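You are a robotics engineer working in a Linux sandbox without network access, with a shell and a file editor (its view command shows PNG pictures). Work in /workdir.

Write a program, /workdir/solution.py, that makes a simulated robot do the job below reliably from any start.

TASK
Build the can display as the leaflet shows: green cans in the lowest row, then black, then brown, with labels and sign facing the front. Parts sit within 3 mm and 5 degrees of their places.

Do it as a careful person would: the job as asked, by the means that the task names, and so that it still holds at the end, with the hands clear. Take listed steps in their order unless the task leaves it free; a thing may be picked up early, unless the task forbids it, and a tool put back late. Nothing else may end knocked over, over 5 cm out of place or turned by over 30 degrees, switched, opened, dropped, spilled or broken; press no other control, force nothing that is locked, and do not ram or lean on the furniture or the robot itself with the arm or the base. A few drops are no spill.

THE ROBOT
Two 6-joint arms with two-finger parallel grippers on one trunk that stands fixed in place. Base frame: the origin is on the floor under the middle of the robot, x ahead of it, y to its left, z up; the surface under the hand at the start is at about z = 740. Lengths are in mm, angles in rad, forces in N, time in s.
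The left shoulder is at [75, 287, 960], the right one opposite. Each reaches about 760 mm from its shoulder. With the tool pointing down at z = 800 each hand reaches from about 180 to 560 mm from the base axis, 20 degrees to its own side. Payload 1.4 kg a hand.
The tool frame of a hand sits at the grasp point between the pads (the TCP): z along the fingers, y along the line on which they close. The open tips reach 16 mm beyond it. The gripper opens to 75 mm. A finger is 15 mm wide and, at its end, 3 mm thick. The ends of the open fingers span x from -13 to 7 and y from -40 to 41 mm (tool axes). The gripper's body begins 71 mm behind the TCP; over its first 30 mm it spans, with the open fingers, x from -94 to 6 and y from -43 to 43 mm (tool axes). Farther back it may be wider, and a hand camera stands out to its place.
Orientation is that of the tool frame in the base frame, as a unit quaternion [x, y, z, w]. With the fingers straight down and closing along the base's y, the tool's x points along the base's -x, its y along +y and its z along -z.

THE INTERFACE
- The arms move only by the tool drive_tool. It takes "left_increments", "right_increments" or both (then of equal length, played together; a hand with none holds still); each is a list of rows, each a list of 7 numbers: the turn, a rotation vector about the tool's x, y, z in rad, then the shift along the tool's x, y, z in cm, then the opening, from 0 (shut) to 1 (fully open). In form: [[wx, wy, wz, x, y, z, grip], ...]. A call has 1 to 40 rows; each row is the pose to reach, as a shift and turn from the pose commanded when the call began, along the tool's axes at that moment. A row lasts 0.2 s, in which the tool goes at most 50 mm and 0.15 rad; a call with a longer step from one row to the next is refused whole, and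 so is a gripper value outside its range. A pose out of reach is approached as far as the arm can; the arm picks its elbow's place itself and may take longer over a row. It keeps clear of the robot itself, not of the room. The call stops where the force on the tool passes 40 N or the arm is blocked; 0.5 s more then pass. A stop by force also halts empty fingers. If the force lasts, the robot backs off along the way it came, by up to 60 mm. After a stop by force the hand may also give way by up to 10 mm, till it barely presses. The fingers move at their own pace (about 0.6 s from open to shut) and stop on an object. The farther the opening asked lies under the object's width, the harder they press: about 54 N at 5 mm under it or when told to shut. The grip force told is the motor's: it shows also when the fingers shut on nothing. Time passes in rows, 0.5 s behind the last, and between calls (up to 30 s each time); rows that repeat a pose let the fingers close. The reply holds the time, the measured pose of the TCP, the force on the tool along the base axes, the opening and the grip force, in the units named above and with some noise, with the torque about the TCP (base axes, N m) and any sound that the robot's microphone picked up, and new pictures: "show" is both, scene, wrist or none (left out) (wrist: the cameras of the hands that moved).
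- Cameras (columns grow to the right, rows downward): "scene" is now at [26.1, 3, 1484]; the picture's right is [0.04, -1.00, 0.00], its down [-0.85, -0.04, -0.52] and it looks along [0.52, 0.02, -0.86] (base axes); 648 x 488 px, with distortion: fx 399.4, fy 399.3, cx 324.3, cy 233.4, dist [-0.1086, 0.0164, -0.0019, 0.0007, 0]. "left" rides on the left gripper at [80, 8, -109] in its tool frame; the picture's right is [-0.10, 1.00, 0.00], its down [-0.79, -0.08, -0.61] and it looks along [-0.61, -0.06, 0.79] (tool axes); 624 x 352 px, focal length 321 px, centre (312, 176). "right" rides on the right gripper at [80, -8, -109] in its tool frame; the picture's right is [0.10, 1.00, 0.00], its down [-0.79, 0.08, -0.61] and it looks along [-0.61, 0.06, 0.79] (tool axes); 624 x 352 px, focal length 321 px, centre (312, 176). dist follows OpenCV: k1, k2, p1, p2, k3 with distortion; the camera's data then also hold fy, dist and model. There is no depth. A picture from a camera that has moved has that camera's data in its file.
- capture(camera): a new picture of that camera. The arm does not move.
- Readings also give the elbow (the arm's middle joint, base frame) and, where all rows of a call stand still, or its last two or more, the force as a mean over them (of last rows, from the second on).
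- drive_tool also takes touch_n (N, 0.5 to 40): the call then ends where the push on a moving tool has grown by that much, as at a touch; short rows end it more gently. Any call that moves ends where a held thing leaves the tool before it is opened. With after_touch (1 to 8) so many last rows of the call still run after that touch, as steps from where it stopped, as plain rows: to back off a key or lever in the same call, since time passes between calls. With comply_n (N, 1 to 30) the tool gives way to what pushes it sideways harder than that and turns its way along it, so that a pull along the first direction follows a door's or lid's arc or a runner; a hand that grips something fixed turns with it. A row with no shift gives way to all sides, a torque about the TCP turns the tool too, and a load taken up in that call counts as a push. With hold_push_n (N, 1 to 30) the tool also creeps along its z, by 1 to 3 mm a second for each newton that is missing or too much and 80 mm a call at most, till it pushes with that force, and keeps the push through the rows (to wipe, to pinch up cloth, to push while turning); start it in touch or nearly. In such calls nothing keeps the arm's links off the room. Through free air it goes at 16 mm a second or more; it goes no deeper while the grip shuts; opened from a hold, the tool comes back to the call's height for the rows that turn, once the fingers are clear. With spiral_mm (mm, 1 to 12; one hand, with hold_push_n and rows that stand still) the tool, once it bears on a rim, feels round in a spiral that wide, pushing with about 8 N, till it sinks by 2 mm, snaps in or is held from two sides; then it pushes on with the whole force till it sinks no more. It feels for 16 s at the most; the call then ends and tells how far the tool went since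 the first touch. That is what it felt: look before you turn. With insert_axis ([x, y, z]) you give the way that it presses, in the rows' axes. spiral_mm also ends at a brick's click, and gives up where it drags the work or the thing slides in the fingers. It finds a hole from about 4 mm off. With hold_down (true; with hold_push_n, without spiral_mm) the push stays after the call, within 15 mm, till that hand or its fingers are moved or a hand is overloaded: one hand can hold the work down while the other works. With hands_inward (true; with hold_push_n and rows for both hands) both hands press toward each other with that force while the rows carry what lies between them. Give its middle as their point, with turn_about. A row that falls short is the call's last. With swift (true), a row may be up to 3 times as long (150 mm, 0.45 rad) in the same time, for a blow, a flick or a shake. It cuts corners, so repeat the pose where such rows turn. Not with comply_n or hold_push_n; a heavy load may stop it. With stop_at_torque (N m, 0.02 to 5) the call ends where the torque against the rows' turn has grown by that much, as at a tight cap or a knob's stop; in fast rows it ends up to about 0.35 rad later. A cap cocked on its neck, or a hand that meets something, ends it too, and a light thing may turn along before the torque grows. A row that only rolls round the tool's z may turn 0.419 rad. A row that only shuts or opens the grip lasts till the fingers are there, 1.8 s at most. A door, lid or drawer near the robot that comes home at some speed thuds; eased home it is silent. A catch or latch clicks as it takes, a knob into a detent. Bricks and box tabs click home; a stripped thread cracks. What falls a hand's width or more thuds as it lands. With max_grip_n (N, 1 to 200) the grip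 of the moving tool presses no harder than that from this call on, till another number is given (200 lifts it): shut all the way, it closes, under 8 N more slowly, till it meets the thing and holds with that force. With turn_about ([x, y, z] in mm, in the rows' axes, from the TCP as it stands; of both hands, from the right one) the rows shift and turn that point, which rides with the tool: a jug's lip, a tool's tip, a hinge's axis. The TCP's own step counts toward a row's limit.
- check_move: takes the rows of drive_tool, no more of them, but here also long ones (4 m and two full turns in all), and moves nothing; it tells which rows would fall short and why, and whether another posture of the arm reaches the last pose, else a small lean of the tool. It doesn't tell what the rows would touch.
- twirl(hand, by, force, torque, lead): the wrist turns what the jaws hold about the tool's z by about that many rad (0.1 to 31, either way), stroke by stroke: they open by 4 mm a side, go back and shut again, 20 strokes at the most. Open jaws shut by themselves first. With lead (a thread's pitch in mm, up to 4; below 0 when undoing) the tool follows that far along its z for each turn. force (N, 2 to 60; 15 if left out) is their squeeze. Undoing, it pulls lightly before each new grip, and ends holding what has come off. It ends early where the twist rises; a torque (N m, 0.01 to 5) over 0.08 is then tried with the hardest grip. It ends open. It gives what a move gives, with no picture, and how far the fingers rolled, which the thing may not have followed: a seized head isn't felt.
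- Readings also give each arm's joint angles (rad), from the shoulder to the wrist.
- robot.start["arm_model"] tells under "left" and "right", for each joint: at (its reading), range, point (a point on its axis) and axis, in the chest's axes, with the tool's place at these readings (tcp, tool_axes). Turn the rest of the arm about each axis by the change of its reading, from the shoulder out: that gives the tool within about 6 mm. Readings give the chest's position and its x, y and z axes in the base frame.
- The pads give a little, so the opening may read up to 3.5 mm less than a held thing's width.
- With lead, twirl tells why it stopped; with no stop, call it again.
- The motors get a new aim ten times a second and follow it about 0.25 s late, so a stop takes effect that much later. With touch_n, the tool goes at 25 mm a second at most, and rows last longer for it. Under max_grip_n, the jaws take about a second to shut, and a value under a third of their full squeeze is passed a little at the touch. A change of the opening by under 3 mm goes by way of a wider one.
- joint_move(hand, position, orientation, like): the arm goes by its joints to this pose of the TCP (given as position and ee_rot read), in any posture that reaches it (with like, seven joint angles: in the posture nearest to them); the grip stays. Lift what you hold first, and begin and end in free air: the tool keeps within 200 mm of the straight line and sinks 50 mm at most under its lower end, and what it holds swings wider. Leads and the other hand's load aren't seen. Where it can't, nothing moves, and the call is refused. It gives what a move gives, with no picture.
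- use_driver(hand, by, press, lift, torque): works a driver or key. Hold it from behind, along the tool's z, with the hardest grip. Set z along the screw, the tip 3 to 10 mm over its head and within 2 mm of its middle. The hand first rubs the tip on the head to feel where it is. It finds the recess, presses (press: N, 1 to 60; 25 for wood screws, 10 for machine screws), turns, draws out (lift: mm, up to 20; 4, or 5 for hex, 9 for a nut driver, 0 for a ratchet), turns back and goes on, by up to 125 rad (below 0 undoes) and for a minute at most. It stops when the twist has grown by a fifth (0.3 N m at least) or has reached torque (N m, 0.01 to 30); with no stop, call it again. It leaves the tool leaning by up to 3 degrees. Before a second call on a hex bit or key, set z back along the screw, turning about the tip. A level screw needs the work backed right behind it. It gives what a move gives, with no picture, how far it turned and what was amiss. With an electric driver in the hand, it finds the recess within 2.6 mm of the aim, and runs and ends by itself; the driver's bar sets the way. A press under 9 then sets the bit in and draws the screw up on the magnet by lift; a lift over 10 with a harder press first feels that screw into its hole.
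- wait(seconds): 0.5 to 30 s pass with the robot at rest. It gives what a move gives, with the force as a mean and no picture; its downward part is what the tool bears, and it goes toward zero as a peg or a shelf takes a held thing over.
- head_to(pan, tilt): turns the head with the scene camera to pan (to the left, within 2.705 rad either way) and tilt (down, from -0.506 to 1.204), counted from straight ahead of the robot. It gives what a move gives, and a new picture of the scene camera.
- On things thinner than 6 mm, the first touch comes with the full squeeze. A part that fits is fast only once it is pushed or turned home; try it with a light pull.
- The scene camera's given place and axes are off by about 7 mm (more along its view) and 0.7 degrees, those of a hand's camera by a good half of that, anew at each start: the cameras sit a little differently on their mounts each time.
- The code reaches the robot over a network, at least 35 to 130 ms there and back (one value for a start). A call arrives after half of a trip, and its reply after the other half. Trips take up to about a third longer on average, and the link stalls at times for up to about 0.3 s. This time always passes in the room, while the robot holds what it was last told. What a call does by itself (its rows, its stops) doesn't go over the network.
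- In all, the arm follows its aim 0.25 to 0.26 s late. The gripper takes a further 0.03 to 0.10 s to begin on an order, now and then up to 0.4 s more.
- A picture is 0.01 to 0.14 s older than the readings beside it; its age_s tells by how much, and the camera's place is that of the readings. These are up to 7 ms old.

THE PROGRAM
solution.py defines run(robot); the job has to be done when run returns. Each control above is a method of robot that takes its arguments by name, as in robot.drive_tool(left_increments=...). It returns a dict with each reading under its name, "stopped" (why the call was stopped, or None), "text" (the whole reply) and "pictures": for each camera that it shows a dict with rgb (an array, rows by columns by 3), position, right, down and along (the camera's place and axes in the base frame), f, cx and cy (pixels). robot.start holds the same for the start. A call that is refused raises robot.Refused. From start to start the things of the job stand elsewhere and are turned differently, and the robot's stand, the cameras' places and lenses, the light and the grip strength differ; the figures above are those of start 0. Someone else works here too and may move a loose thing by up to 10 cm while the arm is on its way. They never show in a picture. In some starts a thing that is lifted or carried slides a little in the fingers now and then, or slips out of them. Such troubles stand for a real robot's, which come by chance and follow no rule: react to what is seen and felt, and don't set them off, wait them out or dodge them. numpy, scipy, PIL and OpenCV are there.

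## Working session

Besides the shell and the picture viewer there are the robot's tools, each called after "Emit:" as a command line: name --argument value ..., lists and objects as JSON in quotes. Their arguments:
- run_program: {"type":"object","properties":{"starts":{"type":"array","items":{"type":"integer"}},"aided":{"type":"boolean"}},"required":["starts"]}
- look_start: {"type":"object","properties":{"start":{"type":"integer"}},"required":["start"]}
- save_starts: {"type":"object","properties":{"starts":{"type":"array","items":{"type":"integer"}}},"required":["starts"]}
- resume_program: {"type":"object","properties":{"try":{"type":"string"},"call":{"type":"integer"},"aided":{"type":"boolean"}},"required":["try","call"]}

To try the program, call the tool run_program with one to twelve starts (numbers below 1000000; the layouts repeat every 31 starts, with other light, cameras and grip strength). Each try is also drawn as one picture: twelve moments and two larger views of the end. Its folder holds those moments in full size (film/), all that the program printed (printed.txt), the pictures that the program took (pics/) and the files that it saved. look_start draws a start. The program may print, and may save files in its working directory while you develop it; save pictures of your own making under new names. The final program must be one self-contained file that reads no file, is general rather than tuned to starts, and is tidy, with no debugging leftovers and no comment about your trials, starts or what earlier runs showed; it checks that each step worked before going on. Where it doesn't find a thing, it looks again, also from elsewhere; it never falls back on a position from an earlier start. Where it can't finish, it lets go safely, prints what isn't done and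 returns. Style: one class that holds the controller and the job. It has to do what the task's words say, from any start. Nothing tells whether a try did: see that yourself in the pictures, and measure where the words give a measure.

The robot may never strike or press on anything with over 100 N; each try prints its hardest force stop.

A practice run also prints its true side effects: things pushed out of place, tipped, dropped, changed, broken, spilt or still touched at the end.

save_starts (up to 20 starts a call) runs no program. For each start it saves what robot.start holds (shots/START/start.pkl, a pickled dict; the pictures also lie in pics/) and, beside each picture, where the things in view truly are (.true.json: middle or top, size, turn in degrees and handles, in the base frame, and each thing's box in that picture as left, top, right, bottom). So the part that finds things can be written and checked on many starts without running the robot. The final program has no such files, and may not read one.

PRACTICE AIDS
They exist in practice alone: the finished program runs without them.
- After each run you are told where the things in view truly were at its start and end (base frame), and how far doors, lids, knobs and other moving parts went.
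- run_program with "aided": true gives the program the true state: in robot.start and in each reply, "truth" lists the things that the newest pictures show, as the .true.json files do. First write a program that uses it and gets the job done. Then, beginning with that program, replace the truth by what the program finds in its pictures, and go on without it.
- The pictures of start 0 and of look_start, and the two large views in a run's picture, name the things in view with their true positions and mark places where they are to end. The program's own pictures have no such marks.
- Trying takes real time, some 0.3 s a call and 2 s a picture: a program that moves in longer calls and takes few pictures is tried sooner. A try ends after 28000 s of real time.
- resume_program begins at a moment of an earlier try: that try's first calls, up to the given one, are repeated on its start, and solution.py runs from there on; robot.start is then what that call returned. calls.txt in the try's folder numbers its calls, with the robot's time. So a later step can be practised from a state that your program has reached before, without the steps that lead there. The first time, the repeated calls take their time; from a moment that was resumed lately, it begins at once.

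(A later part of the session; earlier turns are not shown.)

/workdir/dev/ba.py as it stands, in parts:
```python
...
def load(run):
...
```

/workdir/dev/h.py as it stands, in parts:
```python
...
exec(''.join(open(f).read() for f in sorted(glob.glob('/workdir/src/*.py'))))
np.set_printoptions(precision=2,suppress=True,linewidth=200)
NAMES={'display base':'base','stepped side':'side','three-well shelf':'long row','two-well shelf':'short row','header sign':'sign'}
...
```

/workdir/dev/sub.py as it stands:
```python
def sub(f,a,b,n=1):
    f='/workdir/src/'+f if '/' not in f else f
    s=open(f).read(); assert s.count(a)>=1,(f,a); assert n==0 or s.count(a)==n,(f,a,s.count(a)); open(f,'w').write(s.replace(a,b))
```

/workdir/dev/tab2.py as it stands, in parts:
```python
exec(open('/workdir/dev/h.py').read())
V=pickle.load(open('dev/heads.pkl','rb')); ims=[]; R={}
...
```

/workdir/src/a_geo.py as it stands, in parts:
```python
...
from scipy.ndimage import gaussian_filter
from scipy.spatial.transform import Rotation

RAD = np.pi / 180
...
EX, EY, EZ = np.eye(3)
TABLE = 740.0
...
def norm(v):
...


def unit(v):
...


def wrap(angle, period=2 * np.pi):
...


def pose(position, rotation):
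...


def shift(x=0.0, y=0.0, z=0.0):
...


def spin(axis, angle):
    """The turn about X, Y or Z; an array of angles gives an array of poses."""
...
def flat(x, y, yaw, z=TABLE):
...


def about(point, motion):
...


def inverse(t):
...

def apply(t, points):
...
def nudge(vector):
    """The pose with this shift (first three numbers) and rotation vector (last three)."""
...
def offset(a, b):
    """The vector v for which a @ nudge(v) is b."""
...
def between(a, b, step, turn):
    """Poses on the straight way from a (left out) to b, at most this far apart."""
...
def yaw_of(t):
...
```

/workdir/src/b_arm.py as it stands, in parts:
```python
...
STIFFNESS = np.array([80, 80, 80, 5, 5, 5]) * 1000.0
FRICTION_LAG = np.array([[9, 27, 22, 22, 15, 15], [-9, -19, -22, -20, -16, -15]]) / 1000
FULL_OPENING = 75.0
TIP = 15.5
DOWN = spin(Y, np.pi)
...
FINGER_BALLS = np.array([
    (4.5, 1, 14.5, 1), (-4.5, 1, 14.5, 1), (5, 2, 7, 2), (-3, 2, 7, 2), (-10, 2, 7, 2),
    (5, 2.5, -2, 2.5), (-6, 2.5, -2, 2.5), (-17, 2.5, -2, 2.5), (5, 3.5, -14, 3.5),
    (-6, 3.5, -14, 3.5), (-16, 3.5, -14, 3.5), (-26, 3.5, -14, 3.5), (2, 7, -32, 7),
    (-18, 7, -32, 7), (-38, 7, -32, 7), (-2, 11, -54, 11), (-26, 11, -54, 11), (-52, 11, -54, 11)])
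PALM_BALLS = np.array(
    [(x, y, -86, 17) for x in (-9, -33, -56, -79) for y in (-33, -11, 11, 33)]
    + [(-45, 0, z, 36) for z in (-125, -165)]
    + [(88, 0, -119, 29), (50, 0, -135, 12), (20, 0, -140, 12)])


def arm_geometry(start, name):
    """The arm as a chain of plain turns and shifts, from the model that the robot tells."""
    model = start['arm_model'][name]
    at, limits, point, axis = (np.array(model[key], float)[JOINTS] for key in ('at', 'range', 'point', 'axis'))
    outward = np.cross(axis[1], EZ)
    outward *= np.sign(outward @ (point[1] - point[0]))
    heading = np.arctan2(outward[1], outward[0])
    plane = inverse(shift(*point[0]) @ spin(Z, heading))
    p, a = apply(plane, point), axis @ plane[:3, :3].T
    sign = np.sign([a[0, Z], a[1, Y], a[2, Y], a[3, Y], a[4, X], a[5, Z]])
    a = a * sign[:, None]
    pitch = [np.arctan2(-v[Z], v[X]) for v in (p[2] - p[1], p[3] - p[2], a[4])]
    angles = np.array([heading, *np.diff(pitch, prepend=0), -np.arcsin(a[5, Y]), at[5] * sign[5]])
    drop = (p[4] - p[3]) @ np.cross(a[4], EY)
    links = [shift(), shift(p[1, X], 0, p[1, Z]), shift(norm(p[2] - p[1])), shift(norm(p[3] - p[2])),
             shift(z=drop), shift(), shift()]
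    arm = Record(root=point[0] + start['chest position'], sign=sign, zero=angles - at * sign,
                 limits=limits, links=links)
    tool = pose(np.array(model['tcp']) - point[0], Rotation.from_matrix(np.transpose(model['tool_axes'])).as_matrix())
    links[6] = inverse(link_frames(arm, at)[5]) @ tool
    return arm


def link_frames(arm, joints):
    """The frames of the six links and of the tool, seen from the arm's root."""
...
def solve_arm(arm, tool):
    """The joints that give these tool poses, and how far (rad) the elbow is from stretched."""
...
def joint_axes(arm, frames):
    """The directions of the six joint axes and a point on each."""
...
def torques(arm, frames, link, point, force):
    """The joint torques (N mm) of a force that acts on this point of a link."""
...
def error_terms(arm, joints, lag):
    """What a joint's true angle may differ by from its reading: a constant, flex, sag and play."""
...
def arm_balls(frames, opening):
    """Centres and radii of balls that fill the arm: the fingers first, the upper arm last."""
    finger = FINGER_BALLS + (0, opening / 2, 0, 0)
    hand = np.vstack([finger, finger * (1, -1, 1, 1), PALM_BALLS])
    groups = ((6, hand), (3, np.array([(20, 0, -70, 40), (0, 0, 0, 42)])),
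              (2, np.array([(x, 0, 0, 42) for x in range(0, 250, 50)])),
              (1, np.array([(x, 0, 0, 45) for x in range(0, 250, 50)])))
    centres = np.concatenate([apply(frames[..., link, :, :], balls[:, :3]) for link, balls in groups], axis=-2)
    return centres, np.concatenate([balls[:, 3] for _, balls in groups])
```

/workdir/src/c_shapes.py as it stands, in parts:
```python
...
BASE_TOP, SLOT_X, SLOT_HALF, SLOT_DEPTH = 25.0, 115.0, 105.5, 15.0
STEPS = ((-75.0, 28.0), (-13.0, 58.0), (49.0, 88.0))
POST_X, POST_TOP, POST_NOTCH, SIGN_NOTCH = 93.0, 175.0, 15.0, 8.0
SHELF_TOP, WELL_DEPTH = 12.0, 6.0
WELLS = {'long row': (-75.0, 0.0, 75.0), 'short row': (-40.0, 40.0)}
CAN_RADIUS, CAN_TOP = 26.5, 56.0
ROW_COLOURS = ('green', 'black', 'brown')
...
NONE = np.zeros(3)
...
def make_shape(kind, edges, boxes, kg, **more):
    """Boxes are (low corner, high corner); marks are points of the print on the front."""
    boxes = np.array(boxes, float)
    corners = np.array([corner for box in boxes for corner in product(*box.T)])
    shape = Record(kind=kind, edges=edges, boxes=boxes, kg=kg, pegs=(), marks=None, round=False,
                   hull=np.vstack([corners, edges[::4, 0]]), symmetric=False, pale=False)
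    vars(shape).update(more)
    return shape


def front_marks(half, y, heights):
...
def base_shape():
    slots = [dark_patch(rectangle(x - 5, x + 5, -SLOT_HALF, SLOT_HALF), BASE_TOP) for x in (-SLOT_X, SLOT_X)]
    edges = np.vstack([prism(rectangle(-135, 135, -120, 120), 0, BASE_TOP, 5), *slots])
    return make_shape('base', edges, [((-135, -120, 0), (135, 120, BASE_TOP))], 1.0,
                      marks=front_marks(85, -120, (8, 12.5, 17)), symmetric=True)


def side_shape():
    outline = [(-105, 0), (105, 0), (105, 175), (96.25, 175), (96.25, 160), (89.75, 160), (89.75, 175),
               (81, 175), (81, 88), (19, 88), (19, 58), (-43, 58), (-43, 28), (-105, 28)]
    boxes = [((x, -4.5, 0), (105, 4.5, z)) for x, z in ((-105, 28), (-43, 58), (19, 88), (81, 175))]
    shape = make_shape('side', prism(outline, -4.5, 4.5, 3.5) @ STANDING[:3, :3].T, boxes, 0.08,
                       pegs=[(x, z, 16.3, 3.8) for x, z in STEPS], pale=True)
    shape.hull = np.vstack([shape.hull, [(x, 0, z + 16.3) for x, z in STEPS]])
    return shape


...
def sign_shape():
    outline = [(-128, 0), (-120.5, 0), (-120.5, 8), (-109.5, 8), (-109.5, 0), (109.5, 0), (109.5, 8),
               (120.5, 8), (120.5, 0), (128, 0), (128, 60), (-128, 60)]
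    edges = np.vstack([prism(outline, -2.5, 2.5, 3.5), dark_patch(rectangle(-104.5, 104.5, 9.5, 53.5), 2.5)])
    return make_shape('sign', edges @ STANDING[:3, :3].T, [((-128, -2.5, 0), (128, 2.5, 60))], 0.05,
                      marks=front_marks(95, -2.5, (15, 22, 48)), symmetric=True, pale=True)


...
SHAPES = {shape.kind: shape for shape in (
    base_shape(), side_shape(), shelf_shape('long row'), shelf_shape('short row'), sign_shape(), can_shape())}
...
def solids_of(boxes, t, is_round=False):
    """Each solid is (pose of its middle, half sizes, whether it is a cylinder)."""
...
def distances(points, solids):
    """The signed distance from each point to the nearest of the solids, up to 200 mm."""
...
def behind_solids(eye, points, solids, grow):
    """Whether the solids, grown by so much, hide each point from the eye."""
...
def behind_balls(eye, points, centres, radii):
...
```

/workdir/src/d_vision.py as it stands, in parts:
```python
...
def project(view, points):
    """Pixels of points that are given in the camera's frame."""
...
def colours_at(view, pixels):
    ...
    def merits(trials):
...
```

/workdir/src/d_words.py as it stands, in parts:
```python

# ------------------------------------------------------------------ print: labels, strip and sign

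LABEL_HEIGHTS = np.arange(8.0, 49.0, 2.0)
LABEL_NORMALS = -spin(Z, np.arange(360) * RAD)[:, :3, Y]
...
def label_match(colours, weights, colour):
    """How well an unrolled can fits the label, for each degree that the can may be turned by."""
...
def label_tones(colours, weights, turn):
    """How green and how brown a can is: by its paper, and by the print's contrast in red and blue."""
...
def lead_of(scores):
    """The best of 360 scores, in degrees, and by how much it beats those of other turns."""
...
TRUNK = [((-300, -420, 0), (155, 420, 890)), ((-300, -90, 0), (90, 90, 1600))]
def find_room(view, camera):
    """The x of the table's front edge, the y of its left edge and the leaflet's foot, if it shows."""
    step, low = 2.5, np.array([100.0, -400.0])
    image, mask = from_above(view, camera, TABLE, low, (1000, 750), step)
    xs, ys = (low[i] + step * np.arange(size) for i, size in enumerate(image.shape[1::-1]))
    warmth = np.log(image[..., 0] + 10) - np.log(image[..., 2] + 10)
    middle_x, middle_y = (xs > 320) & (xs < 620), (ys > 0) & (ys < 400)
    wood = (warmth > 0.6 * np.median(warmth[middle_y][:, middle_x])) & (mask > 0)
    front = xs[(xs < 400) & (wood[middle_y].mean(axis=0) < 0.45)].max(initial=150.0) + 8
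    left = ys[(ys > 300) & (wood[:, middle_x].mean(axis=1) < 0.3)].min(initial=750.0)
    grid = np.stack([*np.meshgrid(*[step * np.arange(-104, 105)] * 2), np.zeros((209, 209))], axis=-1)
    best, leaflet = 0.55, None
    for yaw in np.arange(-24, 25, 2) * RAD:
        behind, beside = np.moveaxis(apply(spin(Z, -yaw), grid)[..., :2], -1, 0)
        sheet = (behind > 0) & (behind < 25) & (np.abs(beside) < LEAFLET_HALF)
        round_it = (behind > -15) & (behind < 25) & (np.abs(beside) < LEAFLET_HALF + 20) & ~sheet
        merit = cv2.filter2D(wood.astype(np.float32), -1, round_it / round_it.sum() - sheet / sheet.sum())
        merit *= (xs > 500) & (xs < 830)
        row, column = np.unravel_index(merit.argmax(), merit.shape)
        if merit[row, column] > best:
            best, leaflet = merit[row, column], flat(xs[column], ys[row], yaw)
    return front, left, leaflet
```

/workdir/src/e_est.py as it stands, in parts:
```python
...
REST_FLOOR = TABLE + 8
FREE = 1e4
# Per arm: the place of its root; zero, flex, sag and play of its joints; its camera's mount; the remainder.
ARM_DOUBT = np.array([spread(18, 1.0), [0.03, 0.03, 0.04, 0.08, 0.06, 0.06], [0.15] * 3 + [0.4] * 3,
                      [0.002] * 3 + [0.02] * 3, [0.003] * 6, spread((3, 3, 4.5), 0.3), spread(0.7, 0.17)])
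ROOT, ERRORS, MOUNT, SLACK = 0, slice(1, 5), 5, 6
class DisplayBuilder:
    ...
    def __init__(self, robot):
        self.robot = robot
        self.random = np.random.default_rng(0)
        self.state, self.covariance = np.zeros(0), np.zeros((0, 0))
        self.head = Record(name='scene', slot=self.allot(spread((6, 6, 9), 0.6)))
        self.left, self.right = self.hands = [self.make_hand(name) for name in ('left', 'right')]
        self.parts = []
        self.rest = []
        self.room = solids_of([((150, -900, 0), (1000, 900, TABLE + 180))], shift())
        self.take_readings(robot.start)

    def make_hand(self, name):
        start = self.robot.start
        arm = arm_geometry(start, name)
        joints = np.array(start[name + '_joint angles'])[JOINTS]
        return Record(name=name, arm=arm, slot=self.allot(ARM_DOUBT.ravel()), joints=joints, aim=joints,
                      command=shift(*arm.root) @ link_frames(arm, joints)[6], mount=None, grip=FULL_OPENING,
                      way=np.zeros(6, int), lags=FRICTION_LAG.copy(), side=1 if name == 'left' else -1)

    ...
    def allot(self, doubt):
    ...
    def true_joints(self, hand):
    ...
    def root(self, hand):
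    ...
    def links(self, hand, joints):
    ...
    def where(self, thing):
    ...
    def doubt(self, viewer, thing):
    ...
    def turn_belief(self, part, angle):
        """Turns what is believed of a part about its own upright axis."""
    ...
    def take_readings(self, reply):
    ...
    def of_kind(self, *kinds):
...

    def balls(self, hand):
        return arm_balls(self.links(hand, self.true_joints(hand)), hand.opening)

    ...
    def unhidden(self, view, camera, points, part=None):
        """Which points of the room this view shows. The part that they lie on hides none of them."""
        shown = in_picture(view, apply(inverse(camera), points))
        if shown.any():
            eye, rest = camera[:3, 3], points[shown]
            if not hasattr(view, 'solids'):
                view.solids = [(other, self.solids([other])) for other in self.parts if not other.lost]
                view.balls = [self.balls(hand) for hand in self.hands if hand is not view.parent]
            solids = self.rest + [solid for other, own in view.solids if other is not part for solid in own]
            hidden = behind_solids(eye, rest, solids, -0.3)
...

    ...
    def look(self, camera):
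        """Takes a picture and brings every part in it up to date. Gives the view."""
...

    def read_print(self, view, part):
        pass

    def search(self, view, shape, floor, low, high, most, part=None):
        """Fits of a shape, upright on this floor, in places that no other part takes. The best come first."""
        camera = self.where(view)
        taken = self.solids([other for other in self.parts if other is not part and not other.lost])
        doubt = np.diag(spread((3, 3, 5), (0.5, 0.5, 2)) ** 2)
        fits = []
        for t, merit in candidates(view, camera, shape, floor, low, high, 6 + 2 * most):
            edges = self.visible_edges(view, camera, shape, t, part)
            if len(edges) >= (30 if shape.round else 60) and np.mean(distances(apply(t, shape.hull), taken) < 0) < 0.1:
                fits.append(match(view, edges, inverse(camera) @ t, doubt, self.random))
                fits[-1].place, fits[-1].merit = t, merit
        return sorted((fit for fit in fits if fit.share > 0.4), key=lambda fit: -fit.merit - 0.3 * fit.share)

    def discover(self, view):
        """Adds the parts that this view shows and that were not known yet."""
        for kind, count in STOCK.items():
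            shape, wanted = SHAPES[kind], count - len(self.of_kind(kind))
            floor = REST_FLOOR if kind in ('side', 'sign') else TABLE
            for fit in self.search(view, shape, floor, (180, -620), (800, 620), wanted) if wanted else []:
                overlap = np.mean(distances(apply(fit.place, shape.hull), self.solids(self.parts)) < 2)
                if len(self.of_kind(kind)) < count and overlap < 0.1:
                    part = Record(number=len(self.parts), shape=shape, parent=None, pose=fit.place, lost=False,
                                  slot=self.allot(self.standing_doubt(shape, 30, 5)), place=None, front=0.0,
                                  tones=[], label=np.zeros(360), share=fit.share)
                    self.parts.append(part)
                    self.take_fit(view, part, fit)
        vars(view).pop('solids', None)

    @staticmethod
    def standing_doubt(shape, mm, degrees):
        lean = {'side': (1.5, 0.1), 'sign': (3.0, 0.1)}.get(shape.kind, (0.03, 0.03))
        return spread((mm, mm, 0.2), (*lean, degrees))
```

```bash
cd /workdir && python3 - <<'E'
exec(open('/workdir/dev/sub.py').read())
sub('d_words.py',"left = ys[(ys > 300) & (wood[:, middle_x].mean(axis=1) < 0.3)].min(initial=750.0)","left = ys[(ys > 300) & (wood[:, (xs > 280) & (xs < 820)].mean(axis=1) < 0.2)].min(initial=750.0)")
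sub('a_geo.py','from scipy.spatial','from scipy.sparse.csgraph import dijkstra\nfrom scipy.spatial')
# arm: limits with the elbow, wrench torques, padded balls
sub('b_arm.py',"""    tool = pose(np.array(model['tcp'])""","""    limits[2] = np.sort((np.maximum(limits[2] * sign[2] + arm.zero[2], LEAST_BEND) - arm.zero[2]) * sign[2])
    tool = pose(np.array(model['tcp'])""")
sub('b_arm.py',"FULL_OPENING = 75.0","LEAST_BEND = 0.12\nFULL_OPENING = 75.0")
sub('b_arm.py',"(1, np.array([(x, 0, 0, 45) for x in range(0, 250, 50)]))","(1, np.array([(x, 0, 0, 45) for x in range(100, 250, 50)]))")
sub('b_arm.py',"""    + [(88, 0, -119, 29), (50, 0, -135, 12), (20, 0, -140, 12)])
""","""    + [(88, 0, -119, 29), (50, 0, -135, 12), (20, 0, -140, 12)])
FINGERS = 2 * len(FINGER_BALLS)
""")
sub('e_est.py',"""        self.rest = []
        self.room = solids_of([((150, -900, 0), (1000, 900, TABLE + 180))], shift())
""","""        self.room = Record(parent=None, pose=shift(), slot=self.allot(np.zeros(6)), front=175.0, left=450.0,
                           rest=[], solids=solids_of(UNSEEN_ROOM, shift()))
        self.places = make_places()
""")
sub('e_est.py',"FREE = 1e4\n","FREE = 1e4\nUNSEEN_ROOM = [((150, -900, 0), (1000, 900, TABLE + 185)), ((620, -900, 0), (1000, 900, 1200)),\n               ((-300, 465, 0), (1000, 900, 2000))]\n")
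sub('e_est.py',"way=np.zeros(6, int), lags=FRICTION_LAG.copy(), side=1 if name == 'left' else -1)","way=np.zeros(6, int), lags=FRICTION_LAG.copy(), side=1 if name == 'left' else -1, held=None)")
sub('e_est.py',"solids = self.rest + [solid","solids = self.in_room(self.room.rest) + [solid")
sub('e_est.py',"""    def balls(self, hand):""","""    def in_room(self, solids):
        t = self.where(self.room)
        return [(t @ middle, half, is_round) for middle, half, is_round in solids]

    def balls(self, hand):""")
sub('e_est.py',"""    def read_print(self, view, part):
        pass
""","""    def read_print(self, view, part):
        \"\"\"Learns from what is printed on a part which way it faces.\"\"\"
        camera, t = self.where(view), self.where(part)
        scale = view.focal[0] / norm(t[:3, 3] - camera[:3, 3])

        def sample(points, normals):
            points, normals = apply(t, points), normals @ t[:3, :3].T
            facing = (unit(camera[:3, 3] - points) * normals).sum(axis=-1)
            shown = self.unhidden(view, camera, points.reshape(-1, 3), part).reshape(facing.shape)
            colours = np.maximum(colours_at(view, project(view, apply(inverse(camera), points))), 0) + 8
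            return colours, shown * np.maximum(facing - 0.2, 0)

        if part.shape.round:
            colours, weights = sample(26.2 * LABEL_NORMALS + LABEL_HEIGHTS[:, None, None] * EZ, LABEL_NORMALS)
            if weights.sum() > 100:
                self.read_label(part, colours, weights, np.sqrt(weights.sum()) * scale / 20)
        elif part.shape.marks is not None and part.place is None:
            for sign in (1, -1):
                colours, weights = sample(part.shape.marks * (sign, sign, 1), -sign * EY)
                greenness = np.log(colours[:, 1] / colours[:, 0]) - part.shape.plain
                part.front += sign * scale * np.mean(weights * np.clip(greenness / 0.1, -1, 1.5))
            if part.front < 0:
                self.turn_belief(part, np.pi)
                part.front *= -1

    def read_label(self, part, colours, weights, worth):
        scores = max((label_match(colours, weights, colour) for colour in ROW_COLOURS), key=np.max)
        turn, lead = lead_of(scores)
        worth *= np.clip(lead / 0.2, 0.2, 1)
        part.tones.append((*label_tones(colours, weights, turn), worth))
        part.label = 0.6 * part.label + worth * scores
        turn, part.front = lead_of(part.label)
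        part.label = np.roll(part.label, -turn)
        self.turn_belief(part, turn * RAD)

    def colour_of(self, can):
        \"\"\"The three greenest cans are the green ones, and the two brownest of the rest the brown.\"\"\"
        def tone(part, which):
            tones = np.array(part.tones + [(-0.1, -0.5, 0.01)])
            return np.average(tones[:, which], weights=tones[:, 2])

        cans = sorted(self.of_kind('can'), key=lambda part: -tone(part, 0))
        cans[3:] = sorted(cans[3:], key=lambda part: -tone(part, 1))
        return ('green', 'green', 'green', 'brown', 'brown', 'black', 'black', 'black')[
            [part.number for part in cans].index(can.number)]
""")
sub('c_shapes.py',"marks=front_marks(85, -120, (8, 12.5, 17)), symmetric=True)","marks=front_marks(85, -120, (10, 12.5, 15)), plain=-0.14, symmetric=True)")
sub('c_shapes.py',"marks=front_marks(95, -2.5, (15, 22, 48)), symmetric=True, pale=True)","marks=front_marks(95, -2.5, (15, 22, 48)), plain=0.05, symmetric=True, pale=True)")
sub('c_shapes.py','"""Boxes are (low corner, high corner); marks are points of the print on the front."""','"""Boxes are (low corner, high corner). Marks are points of the front that are greener than plain."""')
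E
cat > src/f_move.py <<'E'

    # ---- moving an arm

    def joints_for(self, hand, tools):
        """The true joint angles for these poses of the tool, and how far (rad) they keep from the limits."""
        errors = self.errors(hand)
        joints, elbow = solve_arm(hand.arm, inverse(self.root(hand)) @ tools @ inverse(nudge(errors[SLACK])))
        return joints, np.minimum(self.leeway(hand, joints), elbow - LEAST_BEND)

    def leeway(self, hand, joints):
        read = joints - (error_terms(hand.arm, joints, 0.0) * self.errors(hand)[ERRORS]).sum(axis=-2)
        return np.minimum(read - hand.arm.limits[:, 0], hand.arm.limits[:, 1] - read).min(axis=-1) - 0.05

    def load_lag(self, hand, joints, wrench=None):
        """How far the joints give way under what the hand holds, or under a force and moment on it."""
        frames = link_frames(hand.arm, joints)
        if wrench is not None:
            turning = (joint_axes(hand.arm, frames)[0] * wrench[..., None, 3:]).sum(axis=-1)
            return (torques(hand.arm, frames, 6, NONE, wrench[..., None, :3]) + turning) / STIFFNESS
        if hand.held is None:
            return np.zeros_like(joints)
        shape = hand.held.shape
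        return torques(hand.arm, frames, 6, apply(hand.held.pose, shape.middle), -9.81 * shape.kg * EZ) / STIFFNESS

    def aims_for(self, hand, path, wrench=None):
        """The commands under which the joints truly take this path, against friction and load."""
        last, ways = self.true_joints(hand), []
        for joints in path:
            moves = np.abs(joints - last) > 0.002
            hand.way, last = np.where(moves, joints > last, hand.way), np.where(moves, joints, last)
            ways.append(hand.way)
        lag, read = hand.lags[np.array(ways), range(6)] + self.load_lag(hand, path, wrench), path
        for _ in range(2):
            read = path - (error_terms(hand.arm, read, lag) * self.errors(hand)[ERRORS]).sum(axis=-2)
        return read - lag

    def drive(self, hand, aims, grips=None):
        """Plays joint commands as rows of drive_tool."""
        def tool_at(joints):
            return shift(*hand.arm.root) @ link_frames(hand.arm, joints)[6]

        rows, last, grip = [], hand.aim, hand.grip
        for aim, next_grip in zip(aims, grips or [hand.grip] * len(aims)):
            aim = np.clip(aim, hand.arm.limits[:, 0] + 0.005, hand.arm.limits[:, 1] - 0.005)
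            step = offset(tool_at(last), tool_at(aim))
            count = int(max(norm(step[:3]) / 47, norm(step[3:]) / 0.142)) + 1
            rows += [(last + (aim - last) * (i + 1) / count, grip if i + 1 < count else next_grip) for i in range(count)]
            last, grip = aim, next_grip
        for first in range(0, len(rows), 40):
            chunk, increments = rows[first:first + 40], []
            for aim, grip in chunk:
                step = offset(hand.command, tool_at(aim))
                increments.append([float(value) for value in (*step[3:], *step[:3] / 10, grip / FULL_OPENING)])
            reply = self.robot.drive_tool(**{hand.name + '_increments': increments})
            hand.aim, hand.grip = chunk[-1]
            hand.command = tool_at(hand.aim)
            self.take_readings(reply)
            if reply.get('stopped'):
                raise RuntimeError(f"the {hand.name} arm stopped: {reply['stopped']}")

    def follow(self, hand, path, free=True):
        """Takes the joints along a path. In free air, the lag at its end tells their friction."""
        self.drive(hand, self.aims_for(hand, np.array(path)))
        if free:
            now, usual = (hand.way, range(6)), FRICTION_LAG[hand.way, range(6)]
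            lag = hand.joints - hand.aim - self.load_lag(hand, hand.joints)
            hand.lags[now] += 0.7 * (np.clip(lag, usual - 0.025, usual + 0.025) - hand.lags[now])

    def glide(self, hand, tools, step=8.0, free=True):
        """Takes the tool straight from pose to pose, so many mm in a row."""
        way = [self.where(hand)]
        for tool in tools:
            way += between(way[-1], tool, step, step / 130)
        joints, leeway = self.joints_for(hand, np.array(way[1:]))
        if leeway.min() < -0.06:
            raise RuntimeError(f'the {hand.name} arm cannot reach that far')
        self.follow(hand, joints, free)

    def settle(self, hand, tool, within):
        """Corrects the tool's pose till it is within so many mm, on a lever of 100 mm for turns."""
        for _ in range(4):
            miss = offset(self.where(hand), tool)
            if max(norm(miss[:3]), 100 * norm(miss[3:])) < within:
                break
            self.glide(hand, [tool])

    def set_grip(self, hand, opening):
        """Moves the fingers, after taking the strain out of the joints."""
        if abs(opening - hand.grip) > 0.5:
            self.drive(hand, [hand.joints] * 3, [hand.grip, opening, opening])

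    # ---- finding a way

    def obstacles(self, *without):
        """All solids but the table, the parts in a hand and those named."""
        skip = {part.number for part in (*without, *(hand.held for hand in self.hands)) if part is not None}
        return self.in_room(self.room.solids + self.room.rest) + solids_of(TRUNK, shift()) + self.solids(
            [part for part in self.parts if part.number not in skip and not part.lost])

    def clearance(self, hand, joints, solids):
        """How far the arm and what it holds keep from the table, the solids and the other arm."""
        frames = self.links(hand, joints)
        centres, radii = arm_balls(frames, hand.opening)
        if hand.held is not None:
            hull = apply(hand.held.pose, hand.held.shape.hull)
            centres = np.concatenate([centres, apply(frames[:, 6], hull)], axis=1)
            radii = np.concatenate([radii, np.zeros(len(hull))])
        gaps = np.minimum(distances(centres, solids), centres[..., Z] - TABLE)
        other = self.other(hand)
        middles, sizes = self.balls(other)
        middles, sizes = middles[FINGERS - 1::2], sizes[FINGERS - 1::2] + 25
        gaps = np.minimum(gaps, (norm(centres[:, :, None] - middles) - sizes).min(axis=2))
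        return (gaps - radii).min(axis=1)

    def other(self, hand):
        return self.left if hand is self.right else self.right

    def route(self, hand, goal, wanted):
        """The shortest chain of postures to the goal that keeps clear, or None. Its ends may be tight."""
        solids = self.obstacles()
        ends = np.array([self.true_joints(hand), goal])
        tools = self.links(hand, np.linspace(*ends, 4))[:, 6]
        lifts = [shift(-back, 0, up) @ tools for up in (25, 60, 110, 170, 230) for back in (0, up / 2)]
        lifted, leeway = self.joints_for(hand, np.vstack(lifts))
        shares = self.random.uniform(-0.1, 1.1, (90, 1))
        strays = ends[0] + shares * (ends[1] - ends[0]) + self.random.normal((0, -0.15, 0, 0, 0, 0), 0.25, (90, 6))
        nodes = np.vstack([ends, lifted[leeway > 0], strays[self.leeway(hand, strays) > 0]])
        end_gaps, end_marks = self.clearance(hand, ends, solids), self.marks(hand, ends)

        def apart(a, b):
            return norm(a - b).max(axis=-1)

        def clear(joints):
            away = apart(self.marks(hand, joints)[:, None], end_marks)
            need = np.minimum((end_gaps - 1.5 + np.maximum(away - 10, 0) * wanted / 130).min(axis=1), wanted)
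            return self.clearance(hand, joints, solids) >= need

        nodes = nodes[clear(nodes)]
        marks = self.marks(hand, nodes)
        lengths = apart(marks[:, None], marks) + 100 * np.abs(nodes[:, None] - nodes).max(axis=2)
        high = 1 + np.maximum(marks[:, 0, Z] - TABLE - 100, 0) / (1000 if hand.held is None else 300)
        costs, passed = lengths * (high[:, None] + high) / 2 + 40, set()
        for _ in range(150):
            before = dijkstra(costs, indices=0, return_predecessors=True)[1]
            chain = [1]
            while chain[0] > 0:
                chain.insert(0, before[chain[0]])
            if chain[0] < 0:
                break
            for a, b in zip(chain, chain[1:]):
                if (a, b) not in passed and not clear(np.linspace(nodes[a], nodes[b], int(lengths[a, b] / 16) + 3)).all():
                    costs[a, b] = costs[b, a] = 0
                    break
                passed.add((a, b))
            else:
                return nodes[chain]
        return None

    def marks(self, hand, joints):
        """Three points that ride with the tool, to measure how far apart postures are."""
        return apply(self.links(hand, joints)[:, 6], [(0, 0, 0), (90, 0, -110), (0, 90, 0)])

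    def travel(self, hand, tool):
        """Takes the tool to a pose by a clear way, gently at each corner."""
        goal = self.joints_for(hand, tool)[0]
        unsure = np.sqrt(np.trace(self.doubt(self.room, hand)[:3, :3]))
        for wanted in (20 + min(unsure, 20), 14, 8):
            chain = self.route(hand, goal, wanted)
            if chain is not None:
                break
        else:
            raise RuntimeError(f'no clear way for the {hand.name} arm')
        path, tools = [], self.links(hand, chain)[:, 6]
        for a, b, here, there in zip(chain, chain[1:], tools, tools[1:]):
            step = offset(here, there)
            count = int(max(norm(step[:3]) / (34 if hand.held is None else 28), norm(step[3:]) / 0.11)) + 3
            pace = np.minimum(np.minimum(np.arange(count) + 0.5, np.arange(count)[::-1] + 0.5), 2.0)
            path += [a + (b - a) * share for share in np.cumsum(pace) / pace.sum()]
        self.follow(hand, path)

    def park(self, hand):
        """Brings a hand out of the head's sight and the other arm's way."""
        tool = shift(225, 360 * hand.side, 1090) @ spin(Z, 0.3 * hand.side) @ spin(Y, -0.6) @ DOWN
        if norm(self.where(hand)[:3, 3] - tool[:3, 3]) > 60:
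            self.travel(hand, tool)

    def peek(self, hand, points, normal=None, count=1):
        """Looks at some points through a hand's camera, from where it sees the most of them."""
        middle = points.mean(axis=0)
        heading = np.arctan2(*(middle - hand.arm.root)[1::-1])
        sight = hand.mount[:3, :3] @ unit((0, -0.15, 1))
        tools = np.array([shift(*middle) @ spin(Z, heading + turn * RAD) @ spin(Y, -tilt * RAD) @ DOWN
                          @ shift(*-hand.mount[:3, 3] - far * sight)
                          for turn in range(-100, 101, 20) for tilt in range(-15, 50, 15) for far in (240, 300, 360)])
        joints, leeway = self.joints_for(hand, tools)
        solids = self.obstacles()
        unsure = np.sqrt(np.trace(self.doubt(self.room, hand)[:3, :3]))
        tools = tools[(leeway > 0.05) & (self.clearance(hand, joints, solids) > 30 + min(unsure, 25))]
        merits, (centres, radii) = np.zeros(len(tools)), self.balls(self.other(hand))
        for i, eye in enumerate((tools @ hand.mount)[:, :3, 3]):
            shown = ~behind_solids(eye, points, solids, -1) & ~behind_balls(eye, points, centres, radii)
            facing = 1.0 if normal is None else np.maximum(unit(eye - points) @ normal, 0)
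            merits[i] = np.mean(shown * facing / norm(eye - points))
        merits *= self.random.uniform(0.8, 1, len(tools))
        view = None
        for _ in range(count if merits.any() else 0):
            away = norm(tools - self.where(hand))[:, :3].sum(axis=1)
            best = tools[np.argmax(merits / (1 + away / 2000))]
            self.travel(hand, best)
            view = self.look(hand)
            merits *= np.minimum(norm(tools[:, :3, :3] - best[:3, :3]).max(axis=1), 0.8)
        return view
E
python3 - <<'E'
exec(open('/workdir/dev/h.py').read().replace('np.set_printoptions','np.set_printoptions'))
st=pickle.load(open('shots/0/start.pkl','rb')); a=arm_geometry(st,'left'); print(a.limits[2])
tool = shift(225, 360 , 1090) @ spin(Z, 0.3 ) @ spin(Y, -0.6) @ DOWN
q=solve_arm(a,shift(*-a.root)@tool)[0]; print(q); c,r=arm_balls(shift(*a.root)@link_frames(a,q),75); print(np.c_[c,r][-15:])
E
```

```text
[0.36 3.05]
[-0.37 -0.62  1.85  1.31  1.53 -0.06]
[[ 193.05  350.12 1218.58   36.  ]
 [ 171.48  343.44 1251.59   36.  ]
 [  91.42  318.68 1138.53   29.  ]
 [ 112.75  325.28 1173.19   12.  ]
 [ 133.71  331.76 1194.25   12.  ]
 [ 183.28  348.21 1266.71   40.  ]
 [ 131.15  327.85 1313.26   42.  ]
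 [ -64.99  251.24 1174.43   42.  ]
 [ -26.11  266.43 1201.95   42.  ]
 [  12.77  281.62 1229.47   42.  ]
 [  51.66  296.8  1257.     42.  ]
 [  90.54  311.99 1284.52   42.  ]
 [  24.26  286.1  1041.35   45.  ]
 [  -2.95  275.47 1081.93   45.  ]
 [ -30.17  264.85 1122.5    45.  ]]
```

```bash
cd /workdir && python3 - <<'E'
exec(open('/workdir/dev/sub.py').read())
sub('f_move.py',"shift(225, 360 * hand.side, 1090)","shift(240, 360 * hand.side, 1080)")
sub('b_arm.py',"""    finger = FINGER_BALLS + (0, opening / 2, 0, 0)
    hand = np.vstack([finger, finger * (1, -1, 1, 1), PALM_BALLS])
""","""    hand = np.vstack([FINGER_BALLS, FINGER_BALLS * (1, -1, 1, 1), PALM_BALLS])
""")
sub('b_arm.py',"""    return centres, np.concatenate([balls[:, 3]""","""    half = np.asarray(opening)[..., None, None] / 2 * frames[..., 6, None, :3, Y]
    centres[..., :FINGERS, :] += half * np.repeat([1, -1], FINGERS // 2)[:, None]
    return centres, np.concatenate([balls[:, 3]""")
sub('c_shapes.py',"hull=np.vstack([corners, edges[::4, 0]]), symmetric=False, pale=False)","middle=corners.mean(axis=0), hull=np.vstack([corners, edges[::4, 0]]), symmetric=False, pale=False)")
sub('c_shapes.py',"pegs=[(x, z, 16.3, 3.8) for x, z in STEPS], pale=True)","pegs=[(x, z, 16.3, 3.8) for x, z in STEPS], middle=np.array([33.0, 0, 49]), pale=True)")
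sub('d_words.py',"# ------------------------------------------------------------------ print: labels","# ------------------------------------------------------------------ print: labels")
E
cat > src/c_work.py <<'E'


# ------------------------------------------------------------------ where parts go and how they are taken

def make_places():
    """The places of the display in the base's frame, in the leaflet's order."""
    def place(name, kind, t, colour=None):
        return Record(name=name, kind=kind, pose=t, colour=colour, part=None)

    floor, rows = BASE_TOP - SLOT_DEPTH, list(zip(('lowest', 'middle', 'top'), ('long row', 'long row', 'short row'), STEPS))
    places = [place(f'{name} side', 'side', flat(x, 0, np.pi / 2, floor)) for name, x in (('left', -SLOT_X), ('right', SLOT_X))]
    places += [place(f'{name} shelf', kind, shift(0, y, floor + z)) for name, kind, (y, z) in rows]
    places.append(place('sign', 'sign', shift(0, POST_X, floor + POST_TOP - POST_NOTCH - SIGN_NOTCH)))
    for (name, kind, (y, z)), colour in list(zip(rows, ROW_COLOURS))[::-1]:
        places += [place(f'{colour} can {i + 1} of the {name} row', 'can', shift(x, y, floor + z + SHELF_TOP - WELL_DEPTH), colour)
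                   for i, x in enumerate(WELLS[kind])]
    return places


def pinches(spots, headings, tilts, width, play, by_tips=False):
    """Rows of (tool pose, width, opening, cost). A spot is the TCP, or the lowest point of the tips, and a cost."""
    rows = []
    for (x, y, z, cost), heading, tilt in product(spots, headings, np.array(tilts) * RAD):
        z += (TIP * np.cos(tilt) + 5.5 * abs(np.sin(tilt))) * by_tips
        tool = shift(x, y, z) @ spin(Z, heading * RAD) @ spin(Y, -tilt) @ DOWN
        rows.append((tool, width, min(width + 2 * play, FULL_OPENING), cost + 2 * tilt ** 2))
    return rows


def make_grasps(kind):
    if kind == 'base':
        rows = pinches([(x, y, BASE_TOP - 12, abs(y) / 100) for x in (-127.5, 127.5) for y in range(-80, 81, 40)],
                       (90, -90), (0, 15, 30, 45), 15, 3.3, by_tips=True)
    elif kind == 'side':
        rows = pinches([(33, 0, 70, 0), (55, 0, 68, 0.7)], (0,), range(20, 66, 5), 9, 14)
        rows += pinches([(93, 0, 140, 3)], (0, 180), range(0, 50, 10), 9, 14)
    elif kind == 'sign':
        rows = pinches([(x, 0, 44, abs(x) / 25) for x in (0, 20, -20, 45, -45)], (0, 180), range(0, 56, 5), 5, 16)
    elif kind == 'can':
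        rows = pinches([(0, 0, 38, 0), (0, 0, 46, 0.8)], range(0, 360, 10), range(10, 61, 10), 53, 11)
    else:
        wells = np.array(WELLS[kind])
        rows = pinches([(x, 0, 2.5, abs(x) / 25) for x in (0, 20, -20, 45, -45)], (0, 180), range(-20, 51, 10), 60, 8, by_tips=True)
        rows += pinches([(x, 0, SHELF_TOP - WELL_DEPTH, WEB_COST) for x in (wells[1:] + wells[:-1]) / 2],
                        (90, -90), range(0, 51, 10), wells[1] - wells[0] - 53.6, 10, by_tips=True)
    return Record(**{key: np.array(column) for key, column in zip(('tools', 'widths', 'openings', 'costs'), zip(*rows))})


WEB_COST = 5.0
GRASPS = {kind: make_grasps(kind) for kind in SHAPES}
HOVER = 52.0


def backed(tools, far=HOVER):
    """The tool poses from which a grasp is approached: above it and behind it."""
    result = np.array(tools)
    result[..., :3, 3] += far * unit(EZ - result[..., :3, Z])
    return result


def way_in(kind, press):
    """The poses through which a part is worked into its place, which is the origin.

    The part goes in askew with one corner first, which finds the opening and leads the rest.
    All poses from the second on ask for so many mm more depth than the part can have there.
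    """
    def askew(corner, at, roll, pitch, yaw=0.0):
        turn = spin(Z, yaw * RAD) @ spin(Y, pitch * RAD) @ spin(X, roll * RAD)
        return shift(*at) @ about(corner, turn)

    def circle(z, radius):
        return [shift(radius * np.cos(a), radius * np.sin(a), z) for a in np.arange(1, 8) * np.pi / 3]

    if kind == 'side':
        toe, top = (-105, 0, 0), SLOT_DEPTH
        return [askew(toe, (10, 3.5, top + 8), 8, -5), askew(toe, (10, 3.5, top - press), 8, -5),
                askew(toe, (10, -4, top - press - 1), 8, -5), askew(toe, (8, 0, top - 8), 2, -5),
                askew(toe, (-4, 0, top - 9), 0, -5), askew(toe, (-3, 0, 0), 0, -2), shift(-1, 0, -press)]
    if kind == 'sign':
        toe, top = (SLOT_X, 0, 0), POST_NOTCH + SIGN_NOTCH
        return [askew(toe, (0, 3.5, top + 7), 8, 3), askew(toe, (0, 3.5, top - press), 8, 3),
                askew(toe, (0, -5, top - press - 1), 8, 3), askew(toe, (0, 0, top - 11), 4, 3.5, -1),
                askew(toe, (0, 0, top - 11), 4, 1.5, -1), askew(toe, (0, 0, top - 11), 4, 1.3, 1.4),
                shift(0, 0, 4), shift(4, 0, 3), shift(-4, 0, 2), shift(0, 0, -press)]
    if kind == 'can':
        toe = (CAN_RADIUS, 0, 0)
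        return [askew(toe, (-6, 0, WELL_DEPTH + 7), 0, 8), askew(toe, (-6, 0, 2), 0, 8), askew(toe, (1, 0, 0), 0, 8),
                askew(toe, (4, 0, -press / 2), 0, 6), shift(2.5, 0, -press), shift(0, 0, -press)]
    return [shift(z=23), shift(z=16 - press), *circle(14 - press, 2.2), shift(z=3), *circle(-press, 1.2)[::2], shift(z=-press)]
E
cat > src/g_plan.py <<'E'

    # ---- planning: grasps, free spots and the base's way

    def loose(self, *kinds):
        return [part for part in self.of_kind(*kinds) if part.place is None and not part.lost]

    def grasp_costs(self, hand, part, t, among=None, solids=None, placing=False):
        """What each grasp of a part costs with the part at t; infinite if the hand cannot take it."""
        grasps = GRASPS[part.shape.kind]
        costs = np.full(len(grasps.costs), np.inf)
        chosen = np.arange(len(costs)) if among is None else np.flatnonzero(np.isfinite(among))
        tools = t @ grasps.tools[chosen]
        joints, leeway = self.joints_for(hand, np.array([tools, backed(tools, HOVER / 2), backed(tools), shift(z=40) @ tools]))
        leeway = leeway.min(axis=0)
        chosen, joints, leeway = chosen[leeway > 0.02], joints[:, leeway > 0.02], leeway[leeway > 0.02]
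        if len(chosen):
            openings = np.minimum(grasps.openings, grasps.widths + 12) if placing else grasps.openings
            centres, radii = arm_balls(self.links(hand, joints[:3]), openings[chosen])
            gaps = distances(centres, self.obstacles(part) if solids is None else solids)
            body = centres[..., FINGERS:, :]
            own = np.minimum(distances(body, solids_of(part.shape.boxes, t, part.shape.round)), body[..., Z] - TABLE)
            gaps[..., FINGERS:] = np.minimum(gaps[..., FINGERS:], own) - 3
            gaps = (gaps - radii).min(axis=(0, 2))
            strain = 0.12 / (leeway + 0.04) + 8 / np.maximum(gaps, 1) + 0.5 * np.abs(joints[0, :, 4] - np.pi / 2) ** 2
            costs[chosen] = np.where(gaps > 1.5, grasps.costs[chosen] + strain, np.inf)
        return costs

    def plan(self, part, goals, for_good):
        """The cheapest way to take a part straight to one of the goals: (cost, hand, grasp, goal)."""
        best = (np.inf, None, None, None)
        for hand in self.hands:
            here = self.grasp_costs(hand, part, self.where(part))
            if for_good:
                here[GRASPS[part.shape.kind].costs >= WEB_COST] = np.inf
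            for goal in goals:
                total = here + self.grasp_costs(hand, part, goal, here, placing=True)
                if total.min() < best[0]:
                    best = (total.min(), hand, total.argmin(), goal)
        return best

    def free_spots(self, part, zone):
        """Poses on the table where a part would stand clear of the others and of a zone."""
        room, step = self.where(self.room), 5.0
        grid = np.stack(np.meshgrid(np.arange(100, 900, step), np.arange(-700, 760, step), TABLE + 10, indexing='ij'), axis=-1)[:, :, 0]
        local = apply(inverse(room), grid)
        others = self.solids([other for other in self.parts if other is not part and not other.lost])
        space = np.min([distances(grid, others + self.in_room(self.room.rest)) - 24, distances(grid, zone) - 15,
                        distances(grid, self.in_room(self.room.solids)) - 10,
                        local[..., X] - self.room.front - 8, self.room.left - local[..., Y]], axis=0)
        here, count = self.where(part), 12000
        spots = spin(Z, self.random.uniform(-np.pi, np.pi, count))
        spots[:, :3, 3] = self.random.uniform((240, -480, TABLE), (680, 560, TABLE), (count, 3))
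        near = self.random.normal(0, (50, 50, 0.3), (count // 2, 3)) * self.random.uniform(0.2, 1.5, (count // 2, 1))
        spots[:len(near), :2, 3] = here[:2, 3] + near[:, :2]
        if not part.shape.round:
            spots[:len(near), :2, :2] = spin(Z, yaw_of(here) + near[:, 2])[:, :2, :2]
        cells = np.round((apply(spots, part.shape.hull[::2])[..., :2] - grid[0, 0, :2]) / step).astype(int)
        cells = np.clip(cells, 0, np.array(space.shape) - 1)
        return spots[space[cells[..., 0], cells[..., 1]].min(axis=1) > 0]

    def find_spot(self, part, zone, goals=None):
        """A free spot that a part can be taken to, and from which it can go on to a goal if any are given."""
        grasps, start = GRASPS[part.shape.kind], self.where(part)
        here = [self.grasp_costs(hand, part, start) for hand in self.hands]
        there = [np.min([self.grasp_costs(hand, part, goal, placing=True) for goal in goals], axis=0) if goals
                 else np.zeros_like(grasps.costs) for hand in self.hands]
        there = np.where(grasps.costs < WEB_COST, there, np.inf)
        if np.isinf(here).all() or np.isinf(there).all():
            return np.inf, None
        spots = self.free_spots(part, zone)
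        moved = norm(spots[:, :3, 3] - start[:3, 3]) + (0 if part.shape.round else 60) * norm(spots[:, :3, X] - start[:3, X])
        reach = np.min([norm(spots[:, :2, 3] - hand.arm.root[:2]) for hand in self.hands], axis=0)
        effort = (moved + 3 * np.maximum(reach - 450, 0)) / 100
        order = np.argsort(effort + self.random.exponential(0.3, len(spots)))
        solids, found = self.obstacles(part), []
        for i in np.concatenate([order[:20], order[20:400:10], order[400::max(len(order) // 40, 1)]]):
            costs = [self.grasp_costs(hand, part, spots[i], np.minimum(a, b), solids) for hand, a, b in zip(self.hands, here, there)]
            total = np.min(np.add(here, costs)) + np.min(there + costs) + effort[i]
            if np.isfinite(total):
                found.append((total, spots[i]))
            if len(found) == 8:
                break
        return min(found, key=lambda entry: entry[0], default=(np.inf, None))

    def in_zone(self, zone):
        return [part for part in self.loose('long row', 'short row', 'can')
                if distances(apply(self.where(part), part.shape.hull), zone).min() < 8]

    def plan_clearing(self, zone):
        """The moves, as (part, spot), that empty a zone, or None."""
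        waiting, moves = self.in_zone(zone), []
        real = [(part, part.pose) for part in waiting]
        while waiting:
            found = ((part, self.find_spot(part, zone)[1]) for part in waiting)
            part, spot = next(((part, spot) for part, spot in found if spot is not None), (None, None))
            if part is None:
                break
            part.pose = spot
            waiting.remove(part)
            moves.append((part, spot))
        for part, t in real:
            part.pose = t
        return None if waiting else moves

    def zone_for(self, part):
        """The room that a hand needs to take a part that others hem in."""
        solids, best = self.obstacles(*self.loose('long row', 'short row', 'can')), (np.inf, None)
        for hand in self.hands:
            costs = self.grasp_costs(hand, part, self.where(part), solids=solids)
            for grasp in np.argsort(costs)[:min(30, np.isfinite(costs).sum())]:
                tool = self.where(part) @ GRASPS[part.shape.kind].tools[grasp]
                zone = solids_of([((-45, -48, -70), (10, 48, TIP)), ((55, -30, -150), (118, 30, -88))], tool)
                best = min(best, (costs[grasp] + 5 * len(self.in_zone(zone)), zone), key=lambda entry: entry[0])
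        return best[1]

    def base_ways(self):
        """Ways, as lists of poses, on which the base can slide to its place and face the robot."""
        base, = self.of_kind('base')
        fixed = self.obstacles(base, *self.of_kind('long row', 'short row'))
        start = self.where(base)
        (x0, y0), yaw = start[:2, 3], yaw_of(start)

        def gap(poses):
            return distances(apply(np.array(poses), base.shape.hull), fixed).min()

        def rightmost(x, yaws):
            return next((y for y in np.arange(BASE_SPOT[Y], 330, 6.0) if gap([flat(x, y, a) for a in yaws]) > 16), None)

        near = max(BASE_SPOT[X], apply(self.where(self.room), (self.room.front, 100, TABLE))[X] + 122)
        end, turn = rightmost(near, [FACING]), wrap(FACING - yaw)
        ways = []
        for turn in [turn] + [turn - np.sign(turn) * 2 * np.pi] * int(abs(turn) > 2.7):
            for x in near + np.array([0, 40, 80, 120]):
                y = rightmost(x, yaw + turn * np.linspace(0, 1, 13))
                for first in ([], [(x0, y, yaw)], [(x, y0, yaw)]) if None not in (y, end) else ():
                    stops = np.array([(x0, y0, yaw), *first, (x, y, yaw), (x, y, yaw + turn), (near, end, yaw + turn)])
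                    way = [flat(*stop) for a, b in zip(stops, stops[1:])
                           for stop in np.linspace(a, b, int(norm((b - a) * (1, 1, 170)) / 12) + 2)[1:]]
                    if gap(way) > min(gap([start]) - 2, 10):
                        ways.append(way)
                        break
        return ways

    def plan_stroke(self, way):
        """The hand and grasp that take the base farthest along a way, and how many poses that is."""
        base, = self.of_kind('base')
        solids, best = self.obstacles(base), (-np.inf, None, None, 0)
        for hand in self.hands:
            alive = worst = self.grasp_costs(hand, base, self.where(base), solids=solids)
            last = None
            for count, t in enumerate(way, 1):
                rolls = self.joints_for(hand, t @ GRASPS['base'].tools)[0][:, 5]
                alive = self.grasp_costs(hand, base, t, alive, solids)
                alive[(np.abs(rolls) > 1.85) | (np.abs(rolls - (rolls if last is None else last)) > 1)] = np.inf
                worst, last = np.maximum(worst, alive), rolls
                if np.isinf(worst).all():
                    break
                merit = count - 2 * worst.min() + 8 * (count == len(way))
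                best = max(best, (merit, hand, worst.argmin(), count), key=lambda entry: entry[0])
        return best[1:]
E
python3 - <<'E'
exec(open('/workdir/dev/sub.py').read())
sub('e_est.py',"FREE = 1e4\n","FREE = 1e4\nBASE_SPOT, FACING = (375.0, 30.0), -np.pi / 2\nBASE_DRAG, BASE_GYRATION = 5.0, 130.0\n")
E
```

```text
(no output)
```

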